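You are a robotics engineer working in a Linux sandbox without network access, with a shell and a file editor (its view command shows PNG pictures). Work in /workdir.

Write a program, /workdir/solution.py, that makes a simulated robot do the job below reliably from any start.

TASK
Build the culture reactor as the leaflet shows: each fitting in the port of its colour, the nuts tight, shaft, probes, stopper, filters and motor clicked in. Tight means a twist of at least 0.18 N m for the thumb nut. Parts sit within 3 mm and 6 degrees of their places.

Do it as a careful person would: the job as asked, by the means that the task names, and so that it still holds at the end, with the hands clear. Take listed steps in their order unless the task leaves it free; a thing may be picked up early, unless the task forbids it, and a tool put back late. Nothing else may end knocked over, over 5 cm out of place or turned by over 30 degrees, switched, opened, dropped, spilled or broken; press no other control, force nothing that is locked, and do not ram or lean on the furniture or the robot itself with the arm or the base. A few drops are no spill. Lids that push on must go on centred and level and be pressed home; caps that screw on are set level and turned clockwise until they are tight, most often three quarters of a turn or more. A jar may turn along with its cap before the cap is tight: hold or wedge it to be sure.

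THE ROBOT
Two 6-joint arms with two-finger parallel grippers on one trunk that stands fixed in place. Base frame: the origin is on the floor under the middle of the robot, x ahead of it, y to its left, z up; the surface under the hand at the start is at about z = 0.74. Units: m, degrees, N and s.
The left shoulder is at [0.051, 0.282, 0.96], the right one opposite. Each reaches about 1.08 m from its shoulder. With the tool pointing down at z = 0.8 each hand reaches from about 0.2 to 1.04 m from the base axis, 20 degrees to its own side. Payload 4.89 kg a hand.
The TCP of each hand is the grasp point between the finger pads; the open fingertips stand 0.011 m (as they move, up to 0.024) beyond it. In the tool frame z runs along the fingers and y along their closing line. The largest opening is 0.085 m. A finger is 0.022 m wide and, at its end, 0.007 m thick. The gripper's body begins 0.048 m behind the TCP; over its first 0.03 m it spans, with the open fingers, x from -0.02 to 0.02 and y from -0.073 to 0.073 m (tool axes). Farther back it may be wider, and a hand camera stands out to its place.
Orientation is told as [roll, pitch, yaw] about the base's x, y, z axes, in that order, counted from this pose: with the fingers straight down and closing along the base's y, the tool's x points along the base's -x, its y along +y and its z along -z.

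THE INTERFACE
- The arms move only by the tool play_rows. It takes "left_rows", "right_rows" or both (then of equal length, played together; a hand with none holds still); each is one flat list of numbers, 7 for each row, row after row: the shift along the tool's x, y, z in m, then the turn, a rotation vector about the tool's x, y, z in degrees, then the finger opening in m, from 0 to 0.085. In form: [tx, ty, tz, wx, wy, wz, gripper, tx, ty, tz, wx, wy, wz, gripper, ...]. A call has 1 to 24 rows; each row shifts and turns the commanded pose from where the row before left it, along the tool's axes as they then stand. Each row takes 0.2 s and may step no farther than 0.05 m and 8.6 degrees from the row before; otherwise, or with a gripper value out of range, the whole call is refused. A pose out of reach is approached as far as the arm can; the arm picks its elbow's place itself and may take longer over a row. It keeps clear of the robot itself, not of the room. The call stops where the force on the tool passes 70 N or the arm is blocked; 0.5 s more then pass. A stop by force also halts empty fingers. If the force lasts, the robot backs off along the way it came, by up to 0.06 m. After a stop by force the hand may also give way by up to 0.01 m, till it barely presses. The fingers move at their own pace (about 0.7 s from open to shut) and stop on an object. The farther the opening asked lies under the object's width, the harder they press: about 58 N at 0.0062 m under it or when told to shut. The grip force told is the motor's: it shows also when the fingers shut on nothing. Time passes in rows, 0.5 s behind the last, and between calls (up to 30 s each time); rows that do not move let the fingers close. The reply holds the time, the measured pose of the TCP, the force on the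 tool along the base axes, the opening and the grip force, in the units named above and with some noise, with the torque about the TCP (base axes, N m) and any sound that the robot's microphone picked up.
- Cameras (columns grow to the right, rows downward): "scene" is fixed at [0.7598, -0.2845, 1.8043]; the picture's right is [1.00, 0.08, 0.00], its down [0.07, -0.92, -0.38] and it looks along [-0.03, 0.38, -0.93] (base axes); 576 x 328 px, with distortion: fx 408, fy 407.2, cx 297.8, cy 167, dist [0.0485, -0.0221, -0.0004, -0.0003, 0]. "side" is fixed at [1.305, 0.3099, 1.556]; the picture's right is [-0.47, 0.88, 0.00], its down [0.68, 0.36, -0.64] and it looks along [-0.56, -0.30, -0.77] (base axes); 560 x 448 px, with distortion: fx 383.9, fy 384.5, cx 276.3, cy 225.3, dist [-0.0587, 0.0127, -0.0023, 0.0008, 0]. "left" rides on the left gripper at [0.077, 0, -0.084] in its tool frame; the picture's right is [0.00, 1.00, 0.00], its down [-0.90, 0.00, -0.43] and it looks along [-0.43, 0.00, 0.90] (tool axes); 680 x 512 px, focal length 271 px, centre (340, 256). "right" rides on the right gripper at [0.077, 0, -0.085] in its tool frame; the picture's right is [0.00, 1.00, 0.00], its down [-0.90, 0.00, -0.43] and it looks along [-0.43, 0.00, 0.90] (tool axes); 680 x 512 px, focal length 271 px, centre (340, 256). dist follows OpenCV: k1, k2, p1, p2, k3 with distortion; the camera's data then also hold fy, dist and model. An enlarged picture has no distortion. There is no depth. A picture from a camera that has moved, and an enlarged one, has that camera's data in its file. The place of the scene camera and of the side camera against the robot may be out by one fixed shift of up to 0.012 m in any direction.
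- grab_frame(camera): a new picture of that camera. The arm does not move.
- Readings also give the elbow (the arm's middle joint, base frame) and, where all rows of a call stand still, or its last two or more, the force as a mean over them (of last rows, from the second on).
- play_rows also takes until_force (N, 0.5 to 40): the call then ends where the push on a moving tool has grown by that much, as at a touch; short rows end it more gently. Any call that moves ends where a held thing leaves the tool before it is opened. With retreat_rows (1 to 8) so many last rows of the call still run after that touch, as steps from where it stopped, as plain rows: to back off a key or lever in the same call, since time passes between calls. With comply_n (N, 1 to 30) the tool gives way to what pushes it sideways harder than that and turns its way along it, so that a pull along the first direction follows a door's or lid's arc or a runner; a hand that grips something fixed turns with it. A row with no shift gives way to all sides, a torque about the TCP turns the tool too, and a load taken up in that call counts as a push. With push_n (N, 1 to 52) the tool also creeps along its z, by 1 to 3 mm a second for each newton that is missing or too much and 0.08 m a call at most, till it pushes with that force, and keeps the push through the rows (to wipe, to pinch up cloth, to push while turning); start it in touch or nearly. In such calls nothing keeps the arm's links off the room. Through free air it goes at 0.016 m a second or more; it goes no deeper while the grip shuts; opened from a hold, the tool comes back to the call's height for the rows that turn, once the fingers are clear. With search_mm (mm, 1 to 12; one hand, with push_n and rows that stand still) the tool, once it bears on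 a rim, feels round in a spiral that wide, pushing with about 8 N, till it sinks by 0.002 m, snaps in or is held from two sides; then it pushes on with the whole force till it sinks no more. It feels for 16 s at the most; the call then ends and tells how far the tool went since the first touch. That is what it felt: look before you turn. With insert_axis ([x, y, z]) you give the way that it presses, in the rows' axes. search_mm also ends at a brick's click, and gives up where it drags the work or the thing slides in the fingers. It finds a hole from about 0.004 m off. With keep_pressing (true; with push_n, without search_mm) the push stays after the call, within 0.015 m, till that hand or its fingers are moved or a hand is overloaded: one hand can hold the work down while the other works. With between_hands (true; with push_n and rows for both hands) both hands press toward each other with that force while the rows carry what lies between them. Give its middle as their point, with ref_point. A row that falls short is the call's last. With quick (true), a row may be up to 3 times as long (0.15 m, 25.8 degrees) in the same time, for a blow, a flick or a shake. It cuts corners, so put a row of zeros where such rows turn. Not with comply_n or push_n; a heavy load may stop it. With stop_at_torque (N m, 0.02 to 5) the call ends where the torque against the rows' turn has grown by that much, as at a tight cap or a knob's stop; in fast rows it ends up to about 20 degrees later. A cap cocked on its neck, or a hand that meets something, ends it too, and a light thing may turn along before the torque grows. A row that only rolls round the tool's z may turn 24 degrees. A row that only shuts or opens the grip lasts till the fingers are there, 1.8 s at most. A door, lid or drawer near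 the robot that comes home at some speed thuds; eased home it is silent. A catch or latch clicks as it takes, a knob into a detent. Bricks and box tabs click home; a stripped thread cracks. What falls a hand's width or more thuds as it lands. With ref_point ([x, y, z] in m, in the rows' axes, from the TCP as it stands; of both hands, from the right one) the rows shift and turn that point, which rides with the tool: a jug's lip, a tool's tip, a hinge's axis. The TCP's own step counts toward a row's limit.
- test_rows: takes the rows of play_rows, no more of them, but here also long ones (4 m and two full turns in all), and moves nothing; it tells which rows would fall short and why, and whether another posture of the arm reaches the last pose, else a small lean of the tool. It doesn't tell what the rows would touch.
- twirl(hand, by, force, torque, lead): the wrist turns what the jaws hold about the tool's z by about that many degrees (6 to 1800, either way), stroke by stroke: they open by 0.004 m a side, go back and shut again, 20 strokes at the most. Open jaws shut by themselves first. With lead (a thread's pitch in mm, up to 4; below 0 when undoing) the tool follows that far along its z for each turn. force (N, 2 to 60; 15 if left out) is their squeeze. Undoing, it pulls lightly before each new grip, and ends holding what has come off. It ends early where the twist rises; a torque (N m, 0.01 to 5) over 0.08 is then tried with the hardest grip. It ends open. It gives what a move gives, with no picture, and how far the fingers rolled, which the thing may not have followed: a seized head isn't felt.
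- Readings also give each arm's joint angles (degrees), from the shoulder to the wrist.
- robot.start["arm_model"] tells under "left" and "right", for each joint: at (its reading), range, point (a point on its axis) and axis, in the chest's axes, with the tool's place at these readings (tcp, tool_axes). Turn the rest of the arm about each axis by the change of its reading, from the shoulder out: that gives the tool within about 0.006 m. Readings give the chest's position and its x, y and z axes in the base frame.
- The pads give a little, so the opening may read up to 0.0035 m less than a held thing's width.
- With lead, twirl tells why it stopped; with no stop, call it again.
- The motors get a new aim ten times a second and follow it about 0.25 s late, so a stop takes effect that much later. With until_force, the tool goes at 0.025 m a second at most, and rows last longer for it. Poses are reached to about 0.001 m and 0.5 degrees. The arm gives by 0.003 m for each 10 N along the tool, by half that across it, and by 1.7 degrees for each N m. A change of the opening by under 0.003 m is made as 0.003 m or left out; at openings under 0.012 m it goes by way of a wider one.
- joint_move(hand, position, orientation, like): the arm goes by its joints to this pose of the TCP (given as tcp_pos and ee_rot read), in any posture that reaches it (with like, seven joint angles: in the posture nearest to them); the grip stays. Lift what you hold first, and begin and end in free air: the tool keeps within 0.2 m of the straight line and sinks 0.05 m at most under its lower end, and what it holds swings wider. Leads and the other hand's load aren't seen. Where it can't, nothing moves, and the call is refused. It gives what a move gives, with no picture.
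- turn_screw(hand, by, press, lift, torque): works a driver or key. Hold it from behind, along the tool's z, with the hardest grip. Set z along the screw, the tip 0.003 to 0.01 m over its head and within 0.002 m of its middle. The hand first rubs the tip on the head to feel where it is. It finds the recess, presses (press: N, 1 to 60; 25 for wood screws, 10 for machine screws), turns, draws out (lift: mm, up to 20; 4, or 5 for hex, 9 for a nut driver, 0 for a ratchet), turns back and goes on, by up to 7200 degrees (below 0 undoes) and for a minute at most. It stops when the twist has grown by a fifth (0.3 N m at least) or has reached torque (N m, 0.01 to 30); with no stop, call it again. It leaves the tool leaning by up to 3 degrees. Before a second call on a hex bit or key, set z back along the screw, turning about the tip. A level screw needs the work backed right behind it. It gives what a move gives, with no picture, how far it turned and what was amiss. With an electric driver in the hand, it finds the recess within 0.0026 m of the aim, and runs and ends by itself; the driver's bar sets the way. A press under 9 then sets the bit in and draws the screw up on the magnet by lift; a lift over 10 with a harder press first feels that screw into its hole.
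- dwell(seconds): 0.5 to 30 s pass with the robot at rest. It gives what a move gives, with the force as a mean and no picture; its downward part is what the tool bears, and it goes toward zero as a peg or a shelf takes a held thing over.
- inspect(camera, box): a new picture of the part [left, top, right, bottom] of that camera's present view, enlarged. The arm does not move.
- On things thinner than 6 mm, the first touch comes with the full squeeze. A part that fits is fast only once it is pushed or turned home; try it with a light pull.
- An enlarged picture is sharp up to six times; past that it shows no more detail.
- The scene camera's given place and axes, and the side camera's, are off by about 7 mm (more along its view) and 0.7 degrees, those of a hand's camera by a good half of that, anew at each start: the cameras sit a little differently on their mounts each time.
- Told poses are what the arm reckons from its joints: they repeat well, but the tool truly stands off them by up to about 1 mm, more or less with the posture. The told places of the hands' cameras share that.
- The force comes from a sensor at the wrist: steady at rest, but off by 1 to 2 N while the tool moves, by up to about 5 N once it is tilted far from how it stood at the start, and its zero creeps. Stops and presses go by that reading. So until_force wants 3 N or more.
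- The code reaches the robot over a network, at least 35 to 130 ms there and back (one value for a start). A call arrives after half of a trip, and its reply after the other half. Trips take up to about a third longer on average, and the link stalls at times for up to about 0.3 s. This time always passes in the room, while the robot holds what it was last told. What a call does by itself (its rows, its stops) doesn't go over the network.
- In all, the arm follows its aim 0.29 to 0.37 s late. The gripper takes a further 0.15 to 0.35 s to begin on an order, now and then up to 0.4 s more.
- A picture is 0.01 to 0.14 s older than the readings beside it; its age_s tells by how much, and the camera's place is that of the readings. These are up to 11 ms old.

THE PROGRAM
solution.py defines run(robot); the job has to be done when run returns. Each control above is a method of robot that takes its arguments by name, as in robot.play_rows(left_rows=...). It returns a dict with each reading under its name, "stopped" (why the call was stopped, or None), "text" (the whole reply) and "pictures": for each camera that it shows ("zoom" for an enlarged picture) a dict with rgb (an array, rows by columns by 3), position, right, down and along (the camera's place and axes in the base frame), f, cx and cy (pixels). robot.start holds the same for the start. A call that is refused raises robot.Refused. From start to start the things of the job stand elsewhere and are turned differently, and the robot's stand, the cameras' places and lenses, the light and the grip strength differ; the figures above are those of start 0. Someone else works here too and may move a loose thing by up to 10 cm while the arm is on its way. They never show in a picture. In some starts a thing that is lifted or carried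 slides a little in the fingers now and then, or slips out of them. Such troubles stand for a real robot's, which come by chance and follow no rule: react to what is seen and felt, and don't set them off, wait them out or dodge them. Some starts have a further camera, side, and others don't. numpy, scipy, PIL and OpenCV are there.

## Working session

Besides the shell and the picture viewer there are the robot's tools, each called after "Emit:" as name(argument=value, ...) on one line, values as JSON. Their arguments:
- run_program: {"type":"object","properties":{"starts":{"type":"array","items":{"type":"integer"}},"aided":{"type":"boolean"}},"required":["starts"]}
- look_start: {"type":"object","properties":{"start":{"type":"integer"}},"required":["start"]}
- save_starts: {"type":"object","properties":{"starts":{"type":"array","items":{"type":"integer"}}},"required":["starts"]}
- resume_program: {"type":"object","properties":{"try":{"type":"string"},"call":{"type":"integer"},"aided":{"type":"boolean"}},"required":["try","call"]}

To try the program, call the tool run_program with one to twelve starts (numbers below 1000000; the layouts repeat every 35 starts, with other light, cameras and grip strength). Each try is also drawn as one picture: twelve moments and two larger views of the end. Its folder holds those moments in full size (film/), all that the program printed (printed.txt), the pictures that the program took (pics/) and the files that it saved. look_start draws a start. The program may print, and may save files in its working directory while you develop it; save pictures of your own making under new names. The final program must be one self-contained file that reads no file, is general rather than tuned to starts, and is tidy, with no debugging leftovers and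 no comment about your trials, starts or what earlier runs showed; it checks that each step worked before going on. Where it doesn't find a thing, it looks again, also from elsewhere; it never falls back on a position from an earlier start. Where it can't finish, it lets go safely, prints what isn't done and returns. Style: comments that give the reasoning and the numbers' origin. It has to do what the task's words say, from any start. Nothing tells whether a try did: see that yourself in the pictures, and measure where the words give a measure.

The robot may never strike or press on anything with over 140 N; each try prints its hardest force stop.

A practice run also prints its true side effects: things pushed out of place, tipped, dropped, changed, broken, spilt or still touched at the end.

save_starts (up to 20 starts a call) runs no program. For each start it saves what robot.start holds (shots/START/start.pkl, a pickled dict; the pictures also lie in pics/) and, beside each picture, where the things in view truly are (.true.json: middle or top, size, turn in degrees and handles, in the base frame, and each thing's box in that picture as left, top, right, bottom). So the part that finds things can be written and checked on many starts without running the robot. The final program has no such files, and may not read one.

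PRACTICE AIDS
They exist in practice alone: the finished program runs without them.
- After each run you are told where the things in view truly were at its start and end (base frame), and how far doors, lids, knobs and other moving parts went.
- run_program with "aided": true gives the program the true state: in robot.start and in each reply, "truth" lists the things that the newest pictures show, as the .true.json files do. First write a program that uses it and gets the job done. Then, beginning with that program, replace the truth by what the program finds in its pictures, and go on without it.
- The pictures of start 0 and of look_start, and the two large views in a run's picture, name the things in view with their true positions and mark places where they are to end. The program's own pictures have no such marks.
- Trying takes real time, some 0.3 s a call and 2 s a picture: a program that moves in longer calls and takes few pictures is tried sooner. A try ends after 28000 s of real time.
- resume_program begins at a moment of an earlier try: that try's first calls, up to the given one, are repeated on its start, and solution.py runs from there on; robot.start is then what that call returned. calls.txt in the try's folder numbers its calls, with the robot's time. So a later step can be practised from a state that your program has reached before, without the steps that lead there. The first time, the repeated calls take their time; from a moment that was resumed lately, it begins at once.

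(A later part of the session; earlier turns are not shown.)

```bash
cd /workdir/dev; cat p7_job.py
```

```text
from p6_hand import *


# ---------------------------------------------------------------- the whole job

# Points of the bench that the left hand looks at, with its yaw and lean; the right hand's are mirrored.
SURVEY = ((0.62, 0.38, 0, -8), (0.86, 0.45, 75, 0), (0.98, 0.36, 0, 14), (0.92, 0.10, -30, 14), (0.68, 0.08, -90, -8),
          (0.42, 0.08, -150, -8), (0.40, 0.30, -150, -8))
NEAR = 0.805  # from this distance to the base's middle, the arm works all three studs with the fingers down
ATTEMPTS, SEARCHES = 8, 9  # how many tries and how many surveys of the bench one step may take
CLICKS = ('stirrer shaft', 'blanking stopper', 'temperature probe', 'oxygen probe', 'acidity probe', 'filter', 'motor')
FITTINGS = {'blanking stopper': ('black', 14), 'temperature probe': ('yellow', 60), 'oxygen probe': ('blue', 70),
            'acidity probe': ('red', 70), 'vent condenser': ('orange', 40), 'air pipe': ('green', 75)}  # port, stem

# The leaflet's steps: the part, what it goes on, and its Seat. The lower rings are let go early,
# where the palm is still clear of the shaft's top, and slide down the rest.
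STEPS = [('stirrer shaft', 'base', (0, 0, BEARING_FLOOR), 18, 0),
         ('steel impeller', 'stirrer shaft', (0, 0, 18), 103, 26),
         ('spacer sleeve', 'stirrer shaft', (0, 0, 37), 84, 14),
         ('plastic impeller', 'stirrer shaft', (0, 0, 57), 64, 0),
         ('head plate', 'base', (0, 0, VESSEL_TOP), 38, 0),
         *[('thumb nut', 'base', (*round_about(STUD_CIRCLE, a), VESSEL_TOP + PLATE_TOP), 16, 6) for a in STUD_ANGLES],
         ('drive coupling', 'stirrer shaft', (0, 0, 107), 14, 0),
         *[(name, 'head plate', (*round_about(PORT_CIRCLE, PORTS[port]), COLLAR_TOP - stem), stem, 0)
           for name, (port, stem) in FITTINGS.items()],
         ('filter', 'vent condenser', (0, 0, 77), 9, 0),
         ('filter', 'air pipe', (0, 0, 112), 9, 0),
         ('motor', 'head plate', (0, 0, 13), 29, 0)]


class Job:
    def __init__(self, robot):
        self.robot, self.world = robot, World()
        self.hands = [Hand(robot, side, self.world) for side in ('left', 'right')]
        self.base, self.builder = self.world.one('base'), None
        self.ready = False  # whether the base is within reach and measured
        self.surveys, self.fitted = 0, []

    def use(self, hand):
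        """Only one hand is over the bench at a time."""
        for other in self.hands:
            if other is not hand:
                other.park()
        return hand

    def on_bench(self):
        """The small parts that lie about."""
        return [t for t in self.world.things if t.kind and not t.carrier and t.name not in BIG
                and not any(hand.held is t for hand in self.hands)]

    # ---- finding things

    def survey(self):
        """Pictures of the whole bench from 0.48 m above it, each time from somewhat different places."""
        views, aside = [], 0.06 * heading(135 * self.surveys) * (self.surveys > 0)
        self.surveys += 1
        for hand in sorted(self.hands, key=lambda hand: hand is (self.builder or self.hands[0])):
            for x, y, yaw, lean in SURVEY:
                point = aside + (x, y * hand.sign, TABLE)
                T = viewpoint(point, yaw * hand.sign, lean, 8, 0.48 / math.cos(math.radians(lean + 8)))
                if hand.linkage.reaches(T):
                    self.use(hand).go(T, grip=OPEN)
                    hand.move(still=1)
                    views.append(hand.picture([140, 0, 540, 301]))  # the part that is clear of the fingers
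        return views

    def nearest_hand(self, point):
        """The building hand, whose camera is known best, unless the point is far from it."""
        return self.use(min(self.hands, key=lambda hand: flat_distance(point, hand.linkage.foot) - 0.1 * (hand is self.builder)))

    def find_lost(self):
        world = self.world
        for again in range(3):
            if not any(thing.lost for thing in world.things):
                break
            self.ready &= not self.base.lost
            for thing in self.on_bench():  # as a last resort: one part may have been taken for another
                thing.lost |= again == 2
            views = self.survey()
            find_big_things(views, world)
            if self.builder:  # the reactor hides much from afar
                for yaw in (0, 90, 180, 270):
                    with contextlib.suppress(Trouble):
                        views.append(self.use(self.builder).peer(self.base, self.base.middle, 0.17, 0.38, yaw, 25))
            found = find_small_parts(views, world, self.on_bench())
            log('survey', [(t.name[:5], mm(t.middle[:2])) for t in world.things[1:] if t.name in BIG], 'LOST' * any(t.lost for t in world.things), [t.name for t in world.things if t.lost], views)  # dev
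            for thing in found if self.builder else ():  # what has fallen may lie in any way
                with contextlib.suppress(Trouble):
                    self.nearest_hand(thing.middle).examine(thing)
            places = Plan(views).clutter([t for t in world.things[1:] if not t.lost], world.shelves())
            log('clutter', mm(places[:8]))  # dev
            for _ in range(4):
                lost = [thing for thing in world.things if thing.lost and thing.name not in BIG]
                if lost and places:
                    with contextlib.suppress(Trouble):
                        self.nearest_hand(places[0]).scrutinise(lost, places[0])
                    places = [place for place in places if np.linalg.norm((place - places[0]) * (1, 1, 0.3)) > 0.02]

    def take_stock(self):
        for hand in self.hands:
            hand.rise(CRUISE + 0.01 - hand.aim[2, 3])
        self.find_lost()
        rack = self.world.one('rack')
        self.builder = min(self.hands, key=lambda hand: max(flat_distance(self.base.middle, hand.linkage.foot),
                                                            flat_distance(rack.middle, hand.linkage.foot) - 0.06))

    def measure_base(self, yaws):
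        """Measures the base; from several sides, also how the camera sits on its mount."""
        hand, (seen, others) = self.use(self.builder), self.world.whole(self.base)
        top = apply(seen.T, (0, 0, VESSEL_TOP * MM))
        outward = bearing(top - hand.linkage.foot)
        views = [hand.peer(self.base, top, 0.1, distance, outward + yaw, slant)
                 for yaw, (distance, slant) in zip(yaws, itertools.cycle([(0.19, 25), (0.28, 10)]))]
        seen.T = best_poses(seen, spins(seen.T, range(-12, 13, 2)), views, others, shift_grid(0.015, 1.5 * MM), 1.5 * MM)[0]
        if agreement(seen, views, others, tolerance=1.5 * MM)[0][0] < PRESENT:
            hand.miss(self.base, 'the base is not where it was')
        arms = [hand] if len(views) > 2 else []
        refine({seen: freedom(3 * MM, yaw=2)}, views, others, (2 * MM, *FINE, 0.3 * MM), arms)
        log('base', mm(seen.T[:3, 3]), '%.2f' % bearing(seen.T[:, 0]), dm(self.base.T, seen.T), 'agree %.2f %.2f' % (agreement(seen, views, others)[0][0], agreement(seen, views, others, tolerance=1.5 * MM)[0][0]), dm(np.eye(4), hand.camera_fix), *[(seen, v) for v in views])  # dev
        hand.calibrated |= bool(arms)
        self.world.move(self.base, seen.T)

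    # ---- making room

    def space(self, points, ignore):
        """How far each place on the bench is from the nearest thing or from the edge."""
        skins = np.concatenate([thing.skin[::3, :2] for thing in self.world.apart_from(*ignore)])
        return np.minimum(KDTree(skins).query(points[:, :2])[0], self.world.inside_bench(points) - 0.005)

    def free_spots(self, thing, ignore=()):
        """Places on the bench within reach of the building arm, those that are roomy and near the part first."""
        grid = np.mgrid[0.3:1:0.015, -0.5:0.6:0.015].reshape(2, -1).T
        grid = grid[[0.4 < flat_distance(point, self.builder.linkage.foot) < 0.89 for point in grid]]
        room = self.space(grid, [thing, *ignore]) - thing.shape.ball[1]
        merit = np.minimum(room, 0.08) - 0.1 * np.linalg.norm(grid - thing.middle[:2], axis=1)
        spots = []
        for k in np.argsort(-merit):
            if room[k] > 0.006 and all(flat_distance(grid[k], spot) > 0.05 for spot in spots):
                spots.append(grid[k])
        return spots[:16]

    def rack_seat(self, thing):
        return Seat(self.world.one('rack'), rack_place(thing.name), RACK_TOP - RACK_FLOOR)

    def placings(self, hand, thing, grasp, spot, tilts, new=lambda T: True):
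        """The seats on the spot in which the hand can set the part down with that grasp, its axis at one of the tilts."""
        kind, opening = thing.kind, thing.kind.width + RELEASE
        if spot is None:
            if hand.puts(thing, grasp, self.rack_seat(thing)) is not None:
                yield self.rack_seat(thing)
            return
        for tilt in tilts:
            for spin in np.array([90, 270][:2 if tilt else 1]) - bearing(grasp[:3, 1]):  # keeps the closing line level
                rest = kind.rest(tilt, spin)
                frames = np.array([standing(*spot, yaw=yaw) @ rest for yaw in ALL_ROUND])
                for frame in hand.stances(frames[list(map(new, frames))], grasp, opening, HOVER, thing):
                    yield Seat(None, frame)
                    if not tilt and not kind.keyed:
                        break

    def laying(self, hand, thing, grasp):
        """A seat on the bench in which the part is upright if it can stand, and else flat, or as nearly so as the
        grasp allows; it topples the rest of the way."""
        best, spots = 0 if thing.kind.stands else thing.kind.rests[0], self.free_spots(thing)[:8]
        tilts = sorted([best, *range(10, 180, 10)], key=lambda tilt: abs(tilt - best))
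        tilts = [tilt for tilt in tilts if abs(tilt - angle(grasp[:3, 2], -UP)) < 63]
        return next((seat for tilt in tilts for spot in spots for seat in self.placings(hand, thing, grasp, spot, [tilt])), None)

    def relocation(self, thing, suits, spots):
        """A hand, a grasp and a seat that suits, on one of the spots; the spot None is the part's hole in the rack."""
        def way(T):
            return tuple(np.round(3 * T[:3, 1 if thing.kind.keyed else 2]))
        takes, kind = {}, thing.kind
        tilts = [0] * bool(kind.stands) + kind.rests[:1] * (not kind.period)
        for hand in self.hands:  # with the fingers as nearly straight down as may be, a few for each lean
            every = sorted(hand.takes(thing), key=lambda grasp: round((thing.T @ grasp)[2, 2], 2))
            leans = itertools.groupby(every, lambda grasp: round(grasp[2, 2], 2))
            takes[hand] = [grasp for _, same in leans for grasp in itertools.islice(same, 2 if thing.kind.keyed else 3)]
        for spot in spots:
            tried = set()
            for hand in sorted(self.hands, key=lambda hand: hand is not self.builder):
                for grasp in takes[hand]:
                    for seat in self.placings(hand, thing, grasp, spot, tilts, lambda T: way(T) not in tried):
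                        if way(seat.T) not in tried and suits(seat.T):
                            return hand, grasp, seat
                        tried.add(way(seat.T))
        return None

    def relocate(self, thing, suits, spots=None):
        """Sets the part down in a pose that suits, if there is a way to."""
        spots = spots or [None] * (thing.name in RACK and not thing.carrier) + self.free_spots(thing)
        return self.transfer(thing, lambda: self.relocation(thing, suits, spots))

    def transfer(self, thing, plan):
        """Moves the part as the plan says, if that gives a hand, a grasp and a seat."""
        view = None
        for _ in range(3):  # the plan is made again once the hand that is to take the part has measured it
            found = plan()
            if not found:
                return False
            hand, grasp, seat = found
            if view and view.arm is hand:
                break
            view = self.use(hand).examine(thing)
        log('relocate', thing.name, hand.side, mm(seat.T[:2, 3]), 'lean %.0f' % angle(-grasp[:3, 2], UP), 'tilt %.0f to %.0f' % (thing.tilt, angle(seat.T[:3, 2], UP)))  # dev
        hand.pick(thing, grasp, view)
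        hand.release(seat, hand.place(seat))
        return True

    def rough_move(self, thing):
        """A hand, a grasp and a seat that get the part into the open and no less upright, pinched wherever it can be."""
        usual, best = KINDS[thing.name], (np.inf, None, None)
        hands = sorted(self.hands, key=lambda hand: flat_distance(thing.middle, hand.linkage.foot))
        for hand, thing.kind in itertools.product(hands, [usual, *usual.pinches]):
            # For a part that stands, the grasp most nearly along its axis; for one that lies, most nearly across it.
            takes = sorted(hand.takes(thing), key=lambda grasp: grasp[2, 2] if usual.stands else abs(grasp[2, 2]))
            for grasp in takes[:3]:
                seat = self.laying(hand, thing, grasp)
                amiss = abs(angle(seat.T[:3, 2], UP) - 90 * (not usual.stands)) if seat else np.inf
                best = min(best, (amiss, thing.kind, (hand, grasp, seat)), key=lambda option: option[0])
            if best[0] < 15:
                break
        thing.kind = best[1] or usual
        return best[2]

    def shift_roughly(self, thing):
        try:
            if not self.transfer(thing, lambda: self.rough_move(thing)):
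                return False
        finally:
            if not any(hand.held for hand in self.hands):
                thing.kind = KINDS[thing.name]
        self.nearest_hand(thing.middle).examine(thing)
        return True

    def dig_out(self, thing):
        """Takes away a part that stands close to the end of this one that is less hemmed in."""
        movable = [t for t in self.on_bench() + self.world.laden(self.world.one('rack'))[1:] if t is not thing]
        ends = apply(thing.T, np.array([[0.1], [0.9]]) * thing.kind.length * UP)
        end = min(ends, key=lambda end: sum(math.exp(-flat_distance(t.middle, end) / 0.03) for t in self.world.apart_from(thing)))
        near = sorted(movable, key=lambda t: flat_distance(t.middle, end))
        return any(self.shift_roughly(t) for t in near if flat_distance(t.middle, end) < 0.06)

    def put_down(self, hand, anyhow=False):
        """Puts the held part back in its hole in the rack or, failing that, on a free spot."""
        thing, grasp = hand.held, inverse(hand.hold)
        seats = self.placings(hand, thing, grasp, None, []) if thing.name in RACK and not (anyhow or thing.lost) else iter(())
        seat = next(seats, None) or self.laying(hand, thing, grasp)
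        if seat is None:
            raise Trouble(f'there is nowhere to put the {thing.name} down')
        log('put down', thing.name, mm(seat.T[:3, 3]))  # dev
        self.use(hand).release(seat, hand.place(seat))

    def clear_away(self, thing, points):
        """Moves the part to where it is well away from all the points, if there is a way to."""
        tree = KDTree(points[:, :2])
        return self.relocate(thing, lambda T: tree.query(thing.moved(T).skin[:, :2])[0].min() > 0.04)

    def make_room(self, thing, suits):
        """Clears the spot with the fewest small parts on it, of those to which the part could then be moved."""
        small = [t for t in self.on_bench() if t is not thing]
        everything, radius = self.world.things, thing.shape.ball[1]

        def blockers(spot):
            return [t for t in small if flat_distance(t.middle, spot) < radius + t.shape.ball[1] + 0.01]
        for spot in sorted(self.free_spots(thing, small), key=lambda spot: len(blockers(spot))):
            self.world.things = self.world.apart_from(*blockers(spot))
            found = self.relocation(thing, suits, [spot])
            self.world.things = everything
            if found and all(self.clear_away(t, shift_grid(radius, 0.01) + (*spot, 0)) for t in blockers(spot)):
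                return self.relocate(thing, suits, [spot])
        return False

    def could(self, thing, seat, steepest):
        """A test of whether the building hand could take the part to the seat from a given pose."""
        def test(T):
            before, thing.T = thing.T, T
            grasp = self.builder.plan(thing, seat, steepest)
            thing.T = before
            return grasp is not None
        return test

    def base_near(self):
        """Whether the base is near enough, or has to do since the plate covers the wall by which it is slid."""
        covered = self.world.one('head plate').carrier is not None
        return covered or flat_distance(self.base.middle, self.builder.linkage.foot) < NEAR + 0.012

    def base_slide(self, stuck):
        """The shortest slide that brings the base within reach past the stuck parts, and the parts in its way."""
        base, foot, options = self.base, self.builder.linkage.foot, []
        if self.base_near():
            return np.zeros(3), []
        things = [t for t in self.world.apart_from(base) if not t.carrier]
        skins = [apply(inverse(base.T), t.skin[::3])[:, :2] for t in things]
        for shift in shift_grid(0.22, 0.01):
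            if NEAR - 0.04 < flat_distance(base.middle + shift, foot) < NEAR:
                way = np.linspace(0.2, 1, 5)[:, None, None] * (shift @ base.T[:3, :3])[:2]
                blockers = [t for t, skin in zip(things, skins) if within(skin - way, base.shape.box[:, :2], 0.012).any()]
                if all(t.kind and t not in stuck for t in blockers):
                    options.append((np.linalg.norm(shift) + 0.05 * len(blockers), shift, blockers))
        if not options:
            raise Trouble('there is no room to bring the base within reach')
        return min(options, key=lambda option: option[0])[1:]

    def cut_off(self, shift):
        """The loose parts that no hand could take once the base is slid so and the reactor has its full height."""
        self.world.things.append(Thing('reactor', base_shape().drum(20, 210, 55), shifted(self.base.T, shift)))
        parts = [t for t in self.on_bench() if all(next(hand.takes(t), None) is None for hand in self.hands)]
        self.world.things.pop()
        return parts

    def set_up_base(self):
        """Brings the base within reach and measures it. First go the parts that lie in its way, and those that
        would end up out of reach behind it."""
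        stuck = []
        for _ in range(12):
            shift, blockers = self.base_slide(stuck)
            way = np.concatenate([self.base.skin + k * shift for k in (0.5, 1)])
            if shift.any(): log('draw', mm(shift), [t.name for t in blockers])  # dev
            if blockers:
                if not self.clear_away(blockers[0], way) and not self.loosen(blockers[0]):
                    stuck.append(blockers[0])
                continue
            for thing in self.cut_off(shift):
                log('draw', 'cut off', thing.name)  # dev
                self.clear_away(thing, way)
            if shift.any():
                self.measure_base([0])
                self.builder.drag(self.base, shift)
            self.measure_base([0, 80, 150, -150, -80])
            self.ready = self.base_near()  # a slide may end early
            if self.ready:
                return
        raise Trouble('the base cannot be brought within reach')

    def draw_plate_near(self, plate):
        """Pulls the plate, which no hand can lift from where it lies, as far toward an arm as its way is clear."""
        hand = min(self.hands, key=lambda hand: flat_distance(plate.middle, hand.linkage.foot))
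        far = flat_distance(plate.middle, hand.linkage.foot)
        self.use(hand).examine(plate)
        for shift in sorted(shift_grid(0.1, 0.02), key=lambda shift: flat_distance(plate.middle + shift, hand.linkage.foot)):
            if flat_distance(plate.middle + shift, hand.linkage.foot) > far - 0.02:
                return
            way = raised(line(plate.T, shifted(plate.T, shift)), 0.01)
            if self.world.room(plate.shape, way, [plate]).min() > 0.01 and hand.pull(plate, shift):
                log('pulled', mm(shift))  # dev
                raise Trouble('the head plate had to be pulled nearer')

    def push_clear(self, thing):
        """Pushes a part that lies awkwardly toward where there is more room and an arm is nearer."""
        shifts = np.array([length * heading(way) for way in range(0, 360, 15) for length in (0.03, 0.06, 0.09, 0.13, 0.17)])
        ends = thing.middle + shifts
        far = np.min([np.linalg.norm((ends - hand.linkage.foot)[:, :2], axis=1) for hand in self.hands], 0)
        merit = np.minimum(self.space(ends, [thing]), 0.08) - 0.15 * np.linalg.norm(shifts, axis=1) - np.maximum(far - 0.87, 0) / 2
        hindered = min(self.world.room(thing.shape, raised(thing.T[None], 3 * MM), [thing])[0], 0) - 2 * MM
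        for k in np.argsort(-merit)[:60]:
            way = raised(line(thing.T, shifted(thing.T, shifts[k])), 3 * MM)
            if self.world.inside_bench(ends[k]) > 0.05 and self.world.room(thing.shape, way, [thing]).min() > hindered:
                for hand in self.hands:
                    if self.use(hand).shove(thing, shifts[k]):
                        hand.examine(thing)
                        return True
        return False

    def loosen(self, thing, lift=True):
        """Changes how an awkward part lies, or what lies round it. Tells whether anything could be done."""
        on_top = thing.foot[2] > TABLE + 0.03  # from there, a push would only drop it once more
        remedies = [self.dig_out, self.push_clear] if on_top else [self.push_clear, self.dig_out]
        remedies = [self.shift_roughly] * lift + remedies * (not thing.kind.keyed and not thing.carrier)
        return any(free(thing) for free in remedies)

    # ---- building

    def fetch(self, thing, seat):
        """Gets the part into the building hand, in a grasp that serves for the seat."""
        hand = self.builder
        direct = self.could(thing, seat, thing.kind.lean)
        for remedy in range(9):
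            if direct(thing.T):
                view = self.use(hand).examine(thing)
                grasp = hand.plan(thing, seat, thing.kind.lean)
                if grasp is not None:
                    log('pick', thing.name, 'lean %.0f' % angle(-grasp[:3, 2], UP), mm(grasp[:3, 3]))  # dev
                    return hand.pick(thing, grasp, view)
            if self.relocate(thing, direct) or self.make_room(thing, direct):
                continue
            if thing.kind.keyed:
                self.draw_plate_near(thing)
            # Failing that, it is first laid so that it can be stood up from there.
            stand = self.rack_seat(thing) if thing.name in RACK else Seat(None, standing(*self.free_spots(thing)[0]))
            standable = self.could(thing, stand, 60)
            if thing.tilt >= 25 and not thing.kind.period and not standable(thing.T) and self.relocate(thing, standable):
                continue
            if not self.loosen(thing, lift=remedy % 4 < 3):
                break
        for hand in self.hands:
            hand.shunned.clear()
        thing.lost = not thing.carrier  # it may lie otherwise than thought
        raise Trouble(f'there is no way to bring the {thing.name} to its place')

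    def fit_in(self, thing, seat):
        """Takes the step up from wherever it stands: the part loose, in the hand, or in its seat."""
        hand = self.builder
        if thing.carrier is seat.host:
            thing.T = seat.T
        else:
            if hand.held is not thing:
                self.fetch(thing, seat)
            spin = self.use(hand).place(seat)
            if thing.name in CLICKS and not hand.clicked() and angle(hand.aim[:3, 2], -UP) < 8:
                hand.push(28)  # with much more it would slide in the fingers
                log('  push', hand.force, hand.heard)  # dev
            hand.release(seat, spin)
        if thing.name in CLICKS and not hand.clicked():
            self.use(hand).press(thing)
        if thing.name == 'thumb nut':
            self.use(hand).tighten(thing)
        self.use(hand).confirm(thing, seat)
        # What has twice borne more than any push fit takes, and sits right, is home even if no click was heard.
        if thing.name in CLICKS and not hand.clicked() and hand.worked.count(thing) < 2:
            raise Trouble(f'the {thing.name} did not click')
        self.fitted.append(thing)

    def look_in_seat(self, thing, seat):
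        """What slipped over its seat may have dropped in, where it hardly shows from afar."""
        if self.ready and not self.base.lost:
            thing.T, thing.carrier, thing.lost = seat.T, seat.host, False
            try:
                self.use(self.builder).confirm(thing, seat)
            except Trouble:
                thing.lost = thing.lost or thing.carrier is seat.host

    def choose(self, name):
        """The part of that name to go on with: one in the hand or on the reactor, else the nearest."""
        parts = [t for t in self.world.named(name) if t not in self.fitted and not t.lost]
        if not parts:
            raise Trouble(f'the {name} cannot be found')
        return min(parts, key=lambda t: (t is not self.builder.held, t.foot[2] < TABLE + 0.05,
                                         flat_distance(t.middle, self.builder.linkage.foot)))

    def step(self, name, host, at, depth, short):
        seat, surveys = Seat(self.world.one(host), pose(np.array(at) * MM), depth, short), self.surveys
        self.builder.heard = ''
        for attempt in range(ATTEMPTS):
            if self.surveys >= surveys + SEARCHES:
                break
            try:
                for hand in self.hands:
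                    if hand.held and hand.held.lost:  # it is somewhere in the hand, and is best seen on the bench
                        self.put_down(hand)
                for thing in self.world.named(name):
                    if thing.lost and (flat_distance(thing.middle, seat.mouth) < 0.03 or self.surveys > surveys + 2):
                        self.look_in_seat(thing, seat)
                self.find_lost()
                for hand in self.hands:  # a part in the hand gets one more try as it is held
                    if hand.held and (hand is not self.builder or hand.held.name != name or hand.misses > 1):
                        self.put_down(hand, anyhow=hand.misses > 2)
                if not self.ready or attempt == 3:
                    self.set_up_base()
                return self.fit_in(self.choose(name), seat)
            except Exception as trouble:  # whatever it was, a new look and another attempt beat stopping half way
                print(f'{name}, attempt {attempt + 1}: {trouble}')
                log('TROUBLE', trouble, *[__import__('traceback').format_exc()[-600:]] * (not isinstance(trouble, Trouble)))  # dev
        raise Trouble(f'the {name} could not be fitted')

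    def stand_back(self):
        """Leaves the hands empty and clear of the bench."""
        for hand in self.hands:
            for _ in range(3):
                with contextlib.suppress(Trouble):
                    if hand.held:
                        self.put_down(hand)
                    hand.park()

    def stages(self):  # dev
        return [self.take_stock, *[functools.partial(self.step, *step) for step in STEPS]]  # dev


def run(robot):
    job = Job(robot)
    try:
        job.take_stock()
        for step in STEPS:
            job.step(*step)
        print('The reactor is built.')
    except Trouble as trouble:
        print(f'Stopped: {trouble}. Not fitted:', ', '.join(step[0] for step in STEPS[len(job.fitted):]))
    job.stand_back()
```

```bash
cd /workdir/dev; sed -n 245,285p p6_hand.py; grep -n "TROUBLE" ../log/041_start159/log.txt | cut -c1-220; grep -n "TROUBLE" ../log/041_start147/log.txt | cut -c1-220;  grep -n "TROUBLE" ../log/041_start164/log.txt | cut -c1-220
```

```text
        if len(ways) > 1:
            log('  sidestep', dm(start, max(ways, key=lambda way: way[0])[1])[0], mm([ways[0][0], max(w[0] for w in ways)]))  # dev
            self.play([start, max(ways, key=lambda way: way[0])[1]], step=0.005, until_force=10)
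        self.rise(height)

    # ---- putting it in

    def study_hold(self):
        """Measures how the part sits in the fingers. One picture tells little of its distance from the camera, so
        the part is taken to be near where it was gripped, unless it has plainly slid or swung: tells which."""
        thing, others, kind = self.held, self.world.apart_from(self.held), self.held.kind
        view = self.look(thing.middle, thing.shape.ball[1] + 8 * MM)
        (x, y, z), point = self.at[:3, :3].T, touched(kind, self.hold)
        pivot = apply(thing.T, point)
        across, step = np.cross(y, thing.T[:3, 2]), math.degrees(1.4 * MM / thing.shape.ball[1])

        def best(T, shifts, tolerance):
            """The larger a change, the more clearly it has to show: by 0.005 for each degree or mm."""
            way = np.linalg.norm(apply(T, point) + shifts - pivot, axis=1) / MM
            scores = agreement(thing.moved(T), [view], others, shifts, tolerance)[0]
            scores -= 0.005 * (angle(T[:3, 2], thing.T[:3, 2]) + way)
            return scores.max(), shifted(T, shifts[scores.argmax()])

        def fitted(T, slide, swing):
            trial = thing.moved(T)
            columns = [[*shift, 0, 0, 0] for shift in (slide * x, 0.4 * MM * y, slide * z)]
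            columns += [[*np.cross(w, trial.middle - pivot), *w] for w in np.radians([swing * y, swing * across, 3 * T[:3, 2]])]
            refine({trial: np.array(columns).T}, [view], others, FINE)
            return best(trial.T, np.zeros((1, 3)), 0.4 * MM)

        def search(poses, shifts, count, *freedoms):
            trials = sorted((best(T, shifts, 0.6 * MM) for T in poses), key=lambda trial: -trial[0])
            return max((fitted(T, *freedoms) for T in [thing.T, *[T for _, T in trials[:count]]]), key=lambda fit: fit[0])
        slides = shift_grid(0.01, 0.8 * MM, x, z)
        spun = spins(thing.T, np.arange(-24, 25, round(2 * step)) if kind.period else [0])
        if kind.keyed:  # too many turns to try each with every swing
            spun = [thing.T, max(spun, key=lambda T: best(T, slides, 1.2 * MM)[0])]
        slid = search([pose(pivot, turn(y, swing) @ turn(across, roll)) @ pose(-pivot) @ T for T in spun
                       for swing in np.arange(-16, 16, step) for roll in (-step, 0, step)], slides, 8, 2 * MM, 4)
        kept = search([thing.T], shift_grid(1.6 * MM, 0.4 * MM, *view.T[:3, :2].T), 1, 0.4 * MM, 1.2)
        changed = slid[0] > kept[0] + 0.06
480:686/1147s TROUBLE stopped in row 2 (left hand): the arm was blocked (forearm on something outside); the commanded pose is now the measured one
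482:687/1148s TROUBLE stopped in row 3 (left hand): the held thing left the tool; the commanded pose is now the measured one
262:423/795s TROUBLE the blanking stopper is not where it was
475:729/1266s TROUBLE the motor did not go in
476:729/1266s TROUBLE the motor cannot be put in as it is held
483:735/1273s TROUBLE the motor did not go in
435:631/1137s TROUBLE the fingers did not close on the filter as they should
```

```bash
cd /workdir/dev; cat p1_kin.py; cat dv.py | head -120
```

```text
import contextlib
import functools
import itertools
import math

import cv2
import numpy as np
from scipy.ndimage import minimum_filter1d
from scipy.spatial import ConvexHull, KDTree
from scipy.spatial.transform import Rotation

MM = 0.001
UP = np.array([0.0, 0.0, 1.0])
TABLE = 0.74  # height of the bench, from the task's description


# ---------------------------------------------------------------- poses
# A pose is a 4 x 4 matrix; a stack of them is a path.

def pose(position=(0, 0, 0), rotation=np.eye(3)):
    T = np.eye(4)
    T[:3, :3], T[:3, 3] = rotation, position
    return T


def turn(axis, degrees):
    return Rotation.from_rotvec(np.radians(degrees) * unit(axis)).as_matrix()


def unit(v):
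    v = np.asarray(v, float)
    return v / np.maximum(np.linalg.norm(v, axis=-1, keepdims=True), 1e-12)


def heading(degrees):
    return np.array([math.cos(math.radians(degrees)), math.sin(math.radians(degrees)), 0.0])


def bearing(v):
    return math.degrees(math.atan2(v[1], v[0]))


def angle(a, b):
    return math.degrees(math.acos(np.clip(unit(a) @ unit(b), -1, 1)))


def wrap(degrees):
    return (degrees + 180) % 360 - 180


def inverse(T):
    return pose(-T[:3, :3].T @ T[:3, 3], T[:3, :3].T)


def apply(T, points):
    return np.asarray(points) @ T[:3, :3].T + T[:3, 3]


def shifted(path, by):
    return path + np.outer([*by, 0], [0, 0, 0, 1])


def raised(path, by):
    return path + np.multiply.outer(by, np.outer([0, 0, 1, 0], [0, 0, 0, 1]))


def spins(T, angles):
    """The pose turned about its own z by each of the angles."""
    return np.array([T @ pose(rotation=turn(UP, a)) for a in angles])


def standing(x, y, z=TABLE, yaw=0.0):
    return pose((x, y, z), turn(UP, yaw))


def flat_distance(a, b):
    return math.hypot(a[0] - b[0], a[1] - b[1])


def motion(A, B):
    """The shift and the turn (a rotation vector in degrees) from A to B, in A's axes."""
    T = inverse(A) @ B
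    return np.r_[T[:3, 3], Rotation.from_matrix(T[:3, :3]).as_rotvec(degrees=True)]


def line(A, B, step=0.01, degrees=4.0):
    """The poses from A (left out) straight to B."""
    w = Rotation.from_matrix(A[:3, :3].T @ B[:3, :3]).as_rotvec()
    d = B[:3, 3] - A[:3, 3]
    n = max(1, math.ceil(np.linalg.norm(d) / step - 1e-6), math.ceil(np.degrees(np.linalg.norm(w)) / degrees - 1e-6))
    k = np.arange(1, n + 1)[:, None] / n
    path = np.tile(np.eye(4), (n, 1, 1))
    path[:, :3, :3] = A[:3, :3] @ Rotation.from_rotvec(k * w).as_matrix()
    path[:, :3, 3] = A[:3, 3] + k * d
    return path


FINGERS_DOWN = np.diag([-1.0, 1.0, -1.0])  # the tool's axes at roll = pitch = yaw = 0


def hand_axes(yaw, lean=0.0, roll=0.0):
    """Tool axes with the camera looking toward `yaw`. A positive lean swings the fingers the same way, which
    brings the camera underneath; a roll makes one finger lower than the other."""
    return turn(UP, yaw) @ turn((1, 0, 0), roll) @ turn((0, 1, 0), -lean) @ FINGERS_DOWN


def tip_length(opening):
    """How far the fingertips stand beyond the TCP. The fingers swing on 57.5 mm links, which gives the
    11 mm (open) to 24 mm of the robot's description."""
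    return math.sqrt(0.0575 ** 2 - (opening / 2 - 0.0057) ** 2) - 0.033


# ---------------------------------------------------------------- arm geometry

class Linkage:
    """Closed-form kinematics of one arm with the elbow up; lengths as in robot.start["arm_model"]."""
    UPPER, FORE, SIDE, WRIST, TOOL = 0.425, 0.392, 0.134, 0.1, 0.242
    # Turn, shoulder, elbow, wrist pitch, wrist tilt and roll. The elbow stays 14 degrees from straight and the
    # wrist 30 from lined up, where the arm follows badly; the roll ends 3 degrees short of the allowed 170.
    LOW = np.radians([-165, -90, 14, -60, -60, -167])
    HIGH = np.radians([165, 108, 155, 268, 60, 167])

    def __init__(self, foot):
        self.foot = np.asarray(foot, float)
        self.side = -self.SIDE * np.sign(foot[1])  # the wrist sits toward the robot's middle

    def joints(self, path, checked=6):
        """Joint angles for the poses, and whether each pose is within the reach of so many joints."""
        path = path.reshape(-1, 4, 4)
        W = path[:, :3, 3] - self.TOOL * path[:, :3, 2] - self.foot
        out = np.sqrt(np.maximum(W[:, 0] ** 2 + W[:, 1] ** 2 - self.SIDE ** 2, 1e-6))
        q = np.empty((len(path), 6))
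        q[:, 0] = np.arctan2(W[:, 1], W[:, 0]) - np.arctan2(self.side, out)
        M = Rotation.from_euler('z', -q[:, :1]).as_matrix() @ path[:, :3, :3] @ FINGERS_DOWN
        pitch = np.arctan2(M[:, 0, 2], M[:, 2, 2])
        x, z = out - self.WRIST * np.cos(pitch), W[:, 2] + self.WRIST * np.sin(pitch)
        bend = (x * x + z * z - self.UPPER ** 2 - self.FORE ** 2) / (2 * self.UPPER * self.FORE)
        q[:, 2] = np.arccos(np.clip(bend, -1, 1))
        q[:, 1] = np.arctan2(x, z) - np.arctan2(self.FORE * np.sin(q[:, 2]), self.UPPER + self.FORE * np.cos(q[:, 2]))
        q[:, 3] = q[:, 1] + q[:, 2] - pitch
        q[:, 4] = -np.arcsin(np.clip(M[:, 1, 2], -1, 1))
        q[:, 5] = np.arctan2(M[:, 1, 0], M[:, 1, 1])
        return q, ((q >= self.LOW) & (q <= self.HIGH))[:, :checked].all(1) & (out > 0.2)

    def reaches(self, path):
        q, ok = self.joints(path)
        return bool(ok.all()) and (len(q) < 2 or np.abs(np.diff(q[:, 5])).max() < math.pi)

    def chain(self, q):
        """Elbow, forearm's end, two wrist points and tool pose for rows of joint angles."""
        def in_plane(a):
            return np.stack([np.sin(a), 0 * a, np.cos(a)], 1)
        pitch = q[:, 1] + q[:, 2] - q[:, 3]
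        elbow = self.UPPER * in_plane(q[:, 1])
        fore = elbow + self.FORE * in_plane(q[:, 1] + q[:, 2])
        first = fore + [0, self.side, 0]
        second = first + self.WRIST * in_plane(pitch + math.pi / 2)
        swing = Rotation.from_euler('z', q[:, :1])
        points = [swing.apply(p) + self.foot for p in (elbow, fore, first, second)]
        path = np.tile(np.eye(4), (len(q), 1, 1))
        wrist = Rotation.from_euler('YXZ', np.stack([pitch, q[:, 4], q[:, 5]], 1))
        path[:, :3, :3] = (swing * wrist).as_matrix() @ FINGERS_DOWN
        path[:, :3, 3] = points[3] + self.TOOL * path[:, :3, 2]
        return points, path

    def sweep(self, A, B):
        """The poses from A (left out) to B with all joints moving evenly, so that none passes its limit."""
        (a, b), _ = self.joints(np.stack([A, B]))
        n = max(1, math.ceil(np.abs((b - a) * [3, 3, 3, 1.5, 1.5, 1]).max() / math.radians(4)))
        path = self.chain(a + (b - a) * np.arange(1, n + 1)[:, None] / n)[1]
        path[-1] = B
        return path


LOG = []  # dev
def log(*a):  # dev
    for f in LOG: f(*a)  # dev
def mm(v): return np.round(np.asarray(v) * 1e3, 1).tolist()  # dev
def dm(A, B): m = motion(A, B); return mm(A[:3, :3] @ m[:3]), np.round(A[:3, :3] @ m[3:], 1).tolist()  # dev
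"""offline helpers"""
import pickle, time, sys
from p5_survey import *
from mont import mont
from tr import truth
class FA:
    def __init__(s, side): s.side = side; s.camera_fix = np.eye(4); s.opening = .085; s.at = np.eye(4); s.calibrated = False
def mkview(l, arm):
    arm.at, arm.opening = l['at'], l['opening']; T = l['told']
    return View(dict(position=T[:3, 3], right=T[:3, 0], down=T[:3, 1], along=T[:3, 2], f=l['f'], cx=l['centre'][0], cy=l['centre'][1], rgb=cv2.imdecode(l['jpg'], 1)), arm)
def load(s):
    arms = {k: FA(k) for k in ('left', 'right')}
    return [mkview(l, arms[l['side']]) for l in pickle.load(open('/workdir/data/sv_%d.pkl' % s, 'rb'))], arms
def overlay(v, things, others=(), k=1, gap=None):
    im = cv2.resize(np.ascontiguousarray(v.rgb[:, :, ::-1]), None, fx=k, fy=k, interpolation=cv2.INTER_CUBIC)
    for t in things:
        for u in v.outline(t, [o for o in [*things, *others] if o is not t], gap or 7 * v.pixel(t.middle) / k)[1]:
            cv2.circle(im, tuple(np.round(((u + .5) * k - .5) * 16).astype(int).tolist()), 10, (255, 0, 255), -1, cv2.LINE_AA, 4)
    return im
def fixtxt(a): return '%s mm %s deg' % (np.round(a.camera_fix[:3, 3] * 1e3, 1), np.round(Rotation.from_matrix(a.camera_fix[:3, :3]).as_rotvec(degrees=True), 2))
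def pack(v): return dict(side=v.arm.side, told=v.told, f=v.f, centre=v.centre, jpg=cv2.imencode('.jpg', v.rgb, [1, 96])[1], at=v.hand.T, opening=v.arm.opening if v.hand.shape is hand_shape(round(v.arm.opening / MM)) else .085, fix=v.arm.camera_fix)
def restore(state):
    w = World()
    for t, (n, T, lost, c) in zip(w.things, state): t.T, t.lost, t.carrier = T, lost, None if c is None else w.things[c]
    return w
def replay(tag, k):
    what, name, T, l, state, tr = pickle.load(open('/workdir/log/%s/v%03d.pkl' % (tag, k), 'rb')); a = FA(l['side']); a.camera_fix = l['fix']
    return name, T, mkview(l, a), restore(state), tr
```

```bash
cd /workdir/log; sed -n 465,505p 041_start159/log.txt | cut -c1-230; ls ../runs | tail -3; ls ../runs/041* | head -30
```

```text
670/1121s     off [-0.1, 0.2, 0.1] [-0.1, 0.2, -0.1]
671/1123s   down 12.0 ([-0.1, 0.2, 11.7], [-0.1, -0.0, 0.1]) [0.7 0.1 0.1] None 
671/1123s     off [-0.2, 0.3, -0.2] [-0.1, 0.1, 0.0]
672/1124s   down 3.0 ([-0.0, 0.0, 2.7], [-0.1, -0.0, 0.1]) [0.4 0.1 0.6] None 
672/1124s     off [-0.1, 0.3, -0.4] [-0.2, 0.0, 0.0]
673/1125s   down -2.5 ([0.3, 0.0, 0.3], [-0.2, 0.0, 0.1]) [-0.9  1.2  6. ] None 
675/1128s     risen [0.0, 0.4, -0.4] [-0.2, 0.1, 0.1]
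678/1131s   rests 0.72 0.72 differ 0
678/1131s fit filter [628.0, -153.7, 752.3] by [-2.0, 1.3, 0.0] tilt 90.0 agree 0.72 #97
678/1131s pick filter lean 30 [-11.1, -0.0, 32.4]
683/1141s   rests 0.58 0.58 differ 0
683/1141s fit filter [627.7, -153.5, 752.5] by [-0.4, 0.3, 0.2] tilt 90.0 agree 0.58 #98
683/1141s     off [0.2, -0.1, -0.1] [-0.0, -0.0, -0.2]
684/1144s     off [1.0, -0.5, 2.7] [-0.2, -0.4, -0.2]
686/1147s     stop [645.3, -142.4, 786.2] aim [-7.3, 2.1, -23.7] [ 0.6  1.7 21.9] [-0.67  0.51  0.04] stopped in row 2 (left hand): the arm was blocked (forearm on something outside); the comm
686/1147s TROUBLE stopped in row 2 (left hand): the arm was blocked (forearm on something outside); the commanded pose is now the measured one
687/1148s     stop [642.0, -143.1, 834.1] aim [3.3, 0.7, 12.1] [ 0.9  1.3 -2.4] [-0.41  0.25  0.08] stopped in row 3 (left hand): the held thing left the tool; the commanded pose is now the 
687/1148s TROUBLE stopped in row 3 (left hand): the held thing left the tool; the commanded pose is now the measured one
690/1152s   rests 0.73 0.73 differ 0
690/1152s fit filter [630.0, -156.2, 752.5] by [2.3, -2.7, -0.0] tilt 90.0 agree 0.73 #99
690/1152s pick filter lean 45 [-14.3, -0.0, 30.8]
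695/1162s fit filter [630.1, -156.4, 753.1] by [0.1, -0.3, 0.7] tilt 90.0 agree 0.75 #100
695/1162s     off [0.2, -0.3, 0.0] [-0.1, 0.1, -0.1]
696/1164s     off [0.5, -0.1, 0.1] [-0.1, 0.1, -0.2]
698/1166s grip 24.8 ([-0.0, 0.1, 0.3], [-0.1, 0.0, 0.4]) [ 0.4  1.3 -1.6]
699/1168s     risen [0.2, -0.1, 0.6] [-0.0, -0.1, -0.2]
702/1174s hold 0.65 ([0.8, 0.4, 0.1], [0.1, -1.0, 0.2]) slid 0.66 ([0.7, 0.4, -1.2], [-0.2, -0.5, 0.2]) #101
704/1175s sight air pipe ([0.0, 0.1, 0.0], [0.0, 0.0, 0.0]) agree 0.58 of 40 #102
704/1175s     off [-0.9, 0.4, 0.2] [0.2, -0.1, 0.2]
705/1177s   down 21.0 ([-0.1, 0.5, 20.2], [0.1, -0.0, 0.3]) [ 1.6 -2.9  0.9] None 
705/1177s     off [-0.6, 0.7, -0.7] [0.2, -0.1, 0.4]
706/1178s   down 12.0 ([-0.4, 0.5, 12.6], [0.1, -0.0, -0.2]) [ 1.8 -2.5  0.6] None 
706/1178s     off [-0.9, 0.9, 0.3] [0.3, -0.1, 0.1]
707/1179s     stop [830.7, 110.1, 932.9] aim [-0.3, -0.7, -4.4] [ 1.9 -2.4  1.7] [0.19 0.1  0.22] stopped in row 2 (left hand): the force on the tool changed by as much as was asked; the c
707/1179s   down -2.5 ([1.0, -0.0, 1.9], [0.2, -0.6, -0.1]) [ 1.9 -2.4  1.7] STOP 
709/1182s     risen [0.1, 0.0, -0.1] [0.0, 0.0, 0.0]
712/1186s     off [0.1, -0.2, 0.1] [0.1, 0.2, -0.2]
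713/1187s     off [0.2, -0.1, -0.6] [0.1, 0.3, -0.3]
714/1189s     stop [841.3, 120.3, 956.8] aim [-0.6, 0.2, -6.3] [0.5 0.1 0.7] [-0.04  0.08  0.01] stopped in row 2 (left hand): the force on the tool changed by as much as was asked; the c
714/1189s   touch ([0.5, -0.1, 1.6], [0.1, 0.1, -0.2]) [0.5 0.1 0.7] 
715/1191s     pushed [-0.9  0.  19.7]
041_start164
041_start167
041_start168
../runs/041_start140:
calls.txt
film
film.png
pics
printed.txt
solution.py

../runs/041_start143:
calls.txt
film
film.png
pics
printed.txt
solution.py

../runs/041_start145:
calls.txt
film
film.png
pics
printed.txt
solution.py

../runs/041_start147:
calls.txt
film
film.png
pics
printed.txt
```

```bash
cd /workdir/log; sed -n 455,510p 041_start147/log.txt | cut -c1-230
```

```text
706/1222s   press 20 ([0.7, -0.4, 0.7], [-0.3, -0.2, 0.3]) [-2.1  1.1 11.5] 
707/1224s      heard: snap
707/1224s     pushed [-3.3  0.7 35.3]
708/1225s   press 35 ([0.6, -0.2, -0.4], [-0.1, -0.6, 0.3]) [-1.7  0.4 18.2] heard: snap
709/1227s     risen [-0.6, 0.3, -9.0] [0.2, 0.7, 0.0]
712/1229s confirm filter [-0.0, -0.3, 0.2] agree 0.76 286.4 #96
712/1229s == stage 18 motor cpu 114
715/1239s   rests 0.63 0.63 differ 0
715/1239s fit motor [775.8, -73.0, 759.1] by [-0.5, -0.2, 0.1] tilt 90.0 agree 0.63 #97
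715/1239s relocate motor left [720.0, -170.0] lean 60 tilt 90 to 0
719/1249s fit motor [775.8, -72.9, 759.5] by [0.0, 0.1, 0.4] tilt 90.0 agree 0.72 #98
719/1249s     off [0.6, -0.1, 0.5] [-0.3, 0.3, 0.1]
720/1252s     off [0.1, -0.5, 0.5] [-0.3, -0.1, 0.0]
722/1255s grip 38.9 ([-0.1, -0.6, 0.2], [0.1, -0.2, 0.1]) [-0.4  0.6  0.4]
723/1257s     risen [0.4, -0.6, 0.6] [-0.2, -0.1, 0.1]
727/1262s hold 0.72 ([0.3, -0.1, 0.6], [-0.2, -0.4, -0.0]) slid 0.72 ([0.3, -0.0, 0.7], [-0.2, -0.4, -0.0]) #99
727/1262s     off [0.3, -0.1, 12.8] [-0.1, -0.9, 0.1]
728/1265s     stop [712.6, -156.7, 845.6] aim [7.2, -3.7, -43.2] [ 0.5  0.1 -2. ] [ 0.05  0.01 -0.02] stopped in row 1 (left hand): the arm was blocked (forearm on something outside); the comm
728/1265s   down 12.0 ([-7.5, 3.8, 48.7], [-0.3, -1.4, 0.1]) [ 0.5  0.1 -2. ] STOP 
729/1266s     risen [0.1, -0.0, 0.3] [0.0, 0.0, -0.1]
729/1266s TROUBLE the motor did not go in
729/1266s TROUBLE the motor cannot be put in as it is held
729/1266s put down motor [720.0, -170.0, 740.0]
733/1269s hold 0.73 ([0.4, -0.3, -0.1], [-0.0, -0.0, 0.0]) slid 0.74 ([0.3, -0.4, -0.2], [-0.1, 0.0, 0.2]) #100
733/1269s     off [0.0, -0.3, 6.6] [-0.2, -0.8, 0.1]
734/1272s     stop [710.5, -158.4, 833.2] aim [9.1, -1.7, -27.6] [ 0.7  0.5 -1.5] [ 0.08  0.04 -0.05] stopped in row 2 (left hand): the arm was blocked (forearm on something outside); the comm
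734/1272s   down 12.0 ([-9.2, 1.8, 36.3], [-0.1, -0.8, 0.2]) [ 0.7  0.5 -1.5] STOP 
735/1273s     risen [0.0, -0.1, 0.3] [-0.0, 0.0, -0.1]
735/1273s TROUBLE the motor did not go in
735/1273s put down motor [705.0, -170.0, 740.0]
738/1275s hold 0.72 ([-0.4, 0.5, -0.1], [0.1, 0.0, -0.0]) slid 0.72 ([-0.4, 0.5, -0.1], [0.0, 0.0, 0.0]) #101
738/1275s     off [0.3, 0.2, -0.2] [-0.2, -0.3, 0.2]
739/1278s   down 12.0 ([0.2, -0.0, 11.8], [0.1, 0.2, 0.1]) [-0.1  0.5 -1.2] None 
739/1278s     off [0.4, 0.1, -0.3] [0.0, 0.0, 0.2]
740/1279s   down 3.0 ([0.3, 0.3, 2.9], [0.1, 0.2, 0.1]) [ 0.2 -0.1 -0.9] None 
740/1279s     off [0.6, 0.4, -0.3] [0.1, 0.1, 0.3]
741/1280s   down -2.5 ([0.1, 0.2, -1.3], [-0.2, 0.0, -0.0]) [-0.1  0.5  2.8] None 
743/1284s     risen [0.3, 0.5, -0.9] [-0.1, -0.0, 0.3]
762/1316s base [820.3, 191.6, 740.0] -133.23 ([2.7, -1.2, 0.0], [0.0, 0.0, 0.3]) agree 0.67 0.60 ([2.8, 1.4, 8.0], [-0.2, -0.2, 0.6]) #102 #103 #104 #105 #106
765/1325s   rests 0.71 0.71 differ 0
765/1325s fit motor [705.4, -170.2, 781.4] by [0.4, 0.1, -0.1] tilt 0.0 agree 0.71 #107
765/1325s pick motor lean 0 [0.0, 0.0, 67.9]
769/1329s fit motor [705.4, -170.1, 781.2] by [-0.0, 0.1, -0.2] tilt 0.0 agree 0.73 #108
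769/1329s     off [0.3, -0.0, 0.8] [0.2, 0.2, -0.3]
770/1332s     off [0.4, -0.0, 1.1] [-0.1, 0.2, 0.1]
772/1335s grip 38.4 ([0.4, 0.2, -0.5], [-0.1, -0.3, -0.3]) [-0.8  0.4 -0.7]
773/1336s     risen [0.6, 0.3, 0.4] [-0.0, -0.1, -0.3]
778/1345s hold 0.71 ([-0.5, 0.0, -0.5], [-0.6, 0.9, 0.1]) slid 0.71 ([-0.5, 0.0, -0.5], [-0.7, 0.9, -0.0]) #109
780/1347s sight head plate ([-0.5, -0.1, 0.0], [0.0, 0.0, 0.5]) agree 0.60 of 862 #110
780/1347s     off [-1.6, 0.2, 1.2] [0.3, 0.4, 0.2]
781/1349s   down 41.0 ([-0.8, -0.1, 41.5], [0.1, 0.1, 0.1]) [-0.4  1.1 -2.4] None 
781/1349s     off [-1.6, 0.0, 1.1] [0.3, 0.3, 0.2]
782/1350s   down 32.0 ([-0.5, 0.1, 32.0], [0.1, 0.1, 0.1]) [-0.5  0.1 -2.8] None 
782/1350s     off [-1.7, 0.2, 0.8] [0.3, 0.4, 0.3]
783/1353s     stop [819.9, 190.1, 932.2] aim [1.5, -0.2, -4.6] [ 0.5  0.  -0.1] [-0.04  0.03  0.04] stopped in row 2 (left hand): the force on the tool changed by as much as was asked; the c
783/1353s   down -2.5 ([0.0, 0.0, 1.3], [-0.0, 0.0, 0.1]) [ 0.5  0.  -0.1] STOP 
```

```bash
cd /workdir/log; sed -n 424,455p 041_start164/log.txt | cut -c1-230
```

```text
617/1114s     risen [0.0, -0.3, 0.1] [0.0, 0.0, 0.0]
619/1115s confirm air pipe [-0.1, 0.3, 0.2] agree 0.72 364.8 #90
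619/1115s == stage 16 filter cpu 123
623/1120s   rests 0.76 0.76 differ 0
623/1120s fit filter [512.6, 172.6, 752.3] by [-0.7, 0.8, 0.0] tilt 90.0 agree 0.76 #91
623/1120s pick filter lean 45 [-14.3, 0.0, 30.8]
626/1128s fit filter [512.8, 172.6, 752.6] by [0.2, -0.0, 0.3] tilt 90.0 agree 0.77 #92
626/1128s     off [0.4, -0.1, -0.3] [0.2, 0.2, 0.1]
627/1130s     off [0.2, 0.0, -0.2] [0.2, -0.1, 0.2]
629/1134s   opening 0.0
631/1137s     risen [0.6, 0.5, -0.4] [0.0, 0.1, -0.0]
631/1137s TROUBLE the fingers did not close on the filter as they should
676/1201s   check base 0.67 1435.7
676/1201s   check rack 0.83 380.1
676/1201s   check holder 0.81 253.3
689/1225s   found filter [519.4, 269.3, 752.3] tilt 90 gain 0.191
689/1225s survey [('rack', [534.4, -87.3]), ('base', [719.5, -2.8]), ('leafl', [948.2, -233.3]), ('holde', [516.1, 110.1]), ('head ', [719.7, -15.1])]  []
694/1239s   rests 0.68 0.68 differ 0
694/1239s fit filter [519.9, 269.9, 752.3] by [0.5, 0.6, -0.0] tilt 90.0 agree 0.68 #93
694/1239s clutter []
699/1256s   rests 0.71 0.71 differ 0
699/1256s fit filter [519.0, 269.9, 752.3] by [-0.9, -0.1, 0.0] tilt 90.0 agree 0.71 #94
699/1256s relocate filter right [555.5, 250.0] lean 90 tilt 90 to 90
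702/1264s fit filter [519.0, 269.8, 752.4] by [0.0, -0.0, 0.1] tilt 90.0 agree 0.66 #95
702/1264s     off [-0.8, -0.2, -1.3] [-0.2, 0.1, 0.1]
703/1266s     off [-1.0, -0.2, -1.0] [-0.4, 0.1, -0.1]
705/1269s grip 24.8 ([0.0, -1.0, 0.2], [0.2, 0.0, -0.2]) [ 1.  -0.2  1. ]
706/1270s     risen [-0.9, -0.5, -0.8] [0.0, 0.2, -0.2]
709/1275s hold 0.59 ([1.6, 0.8, 0.4], [-0.4, -0.3, 0.1]) slid 0.59 ([2.1, 0.8, -0.3], [1.1, -0.2, 0.1]) #96
709/1275s     off [0.3, 0.2, -0.3] [0.1, -0.3, 0.0]
710/1278s   down 12.0 ([-0.4, -0.6, 11.7], [-0.3, -0.1, 0.1]) [ 0.5 -0.2  0.4] None 
710/1278s     off [-0.3, -0.5, -0.4] [-0.2, -0.2, 0.1]
```

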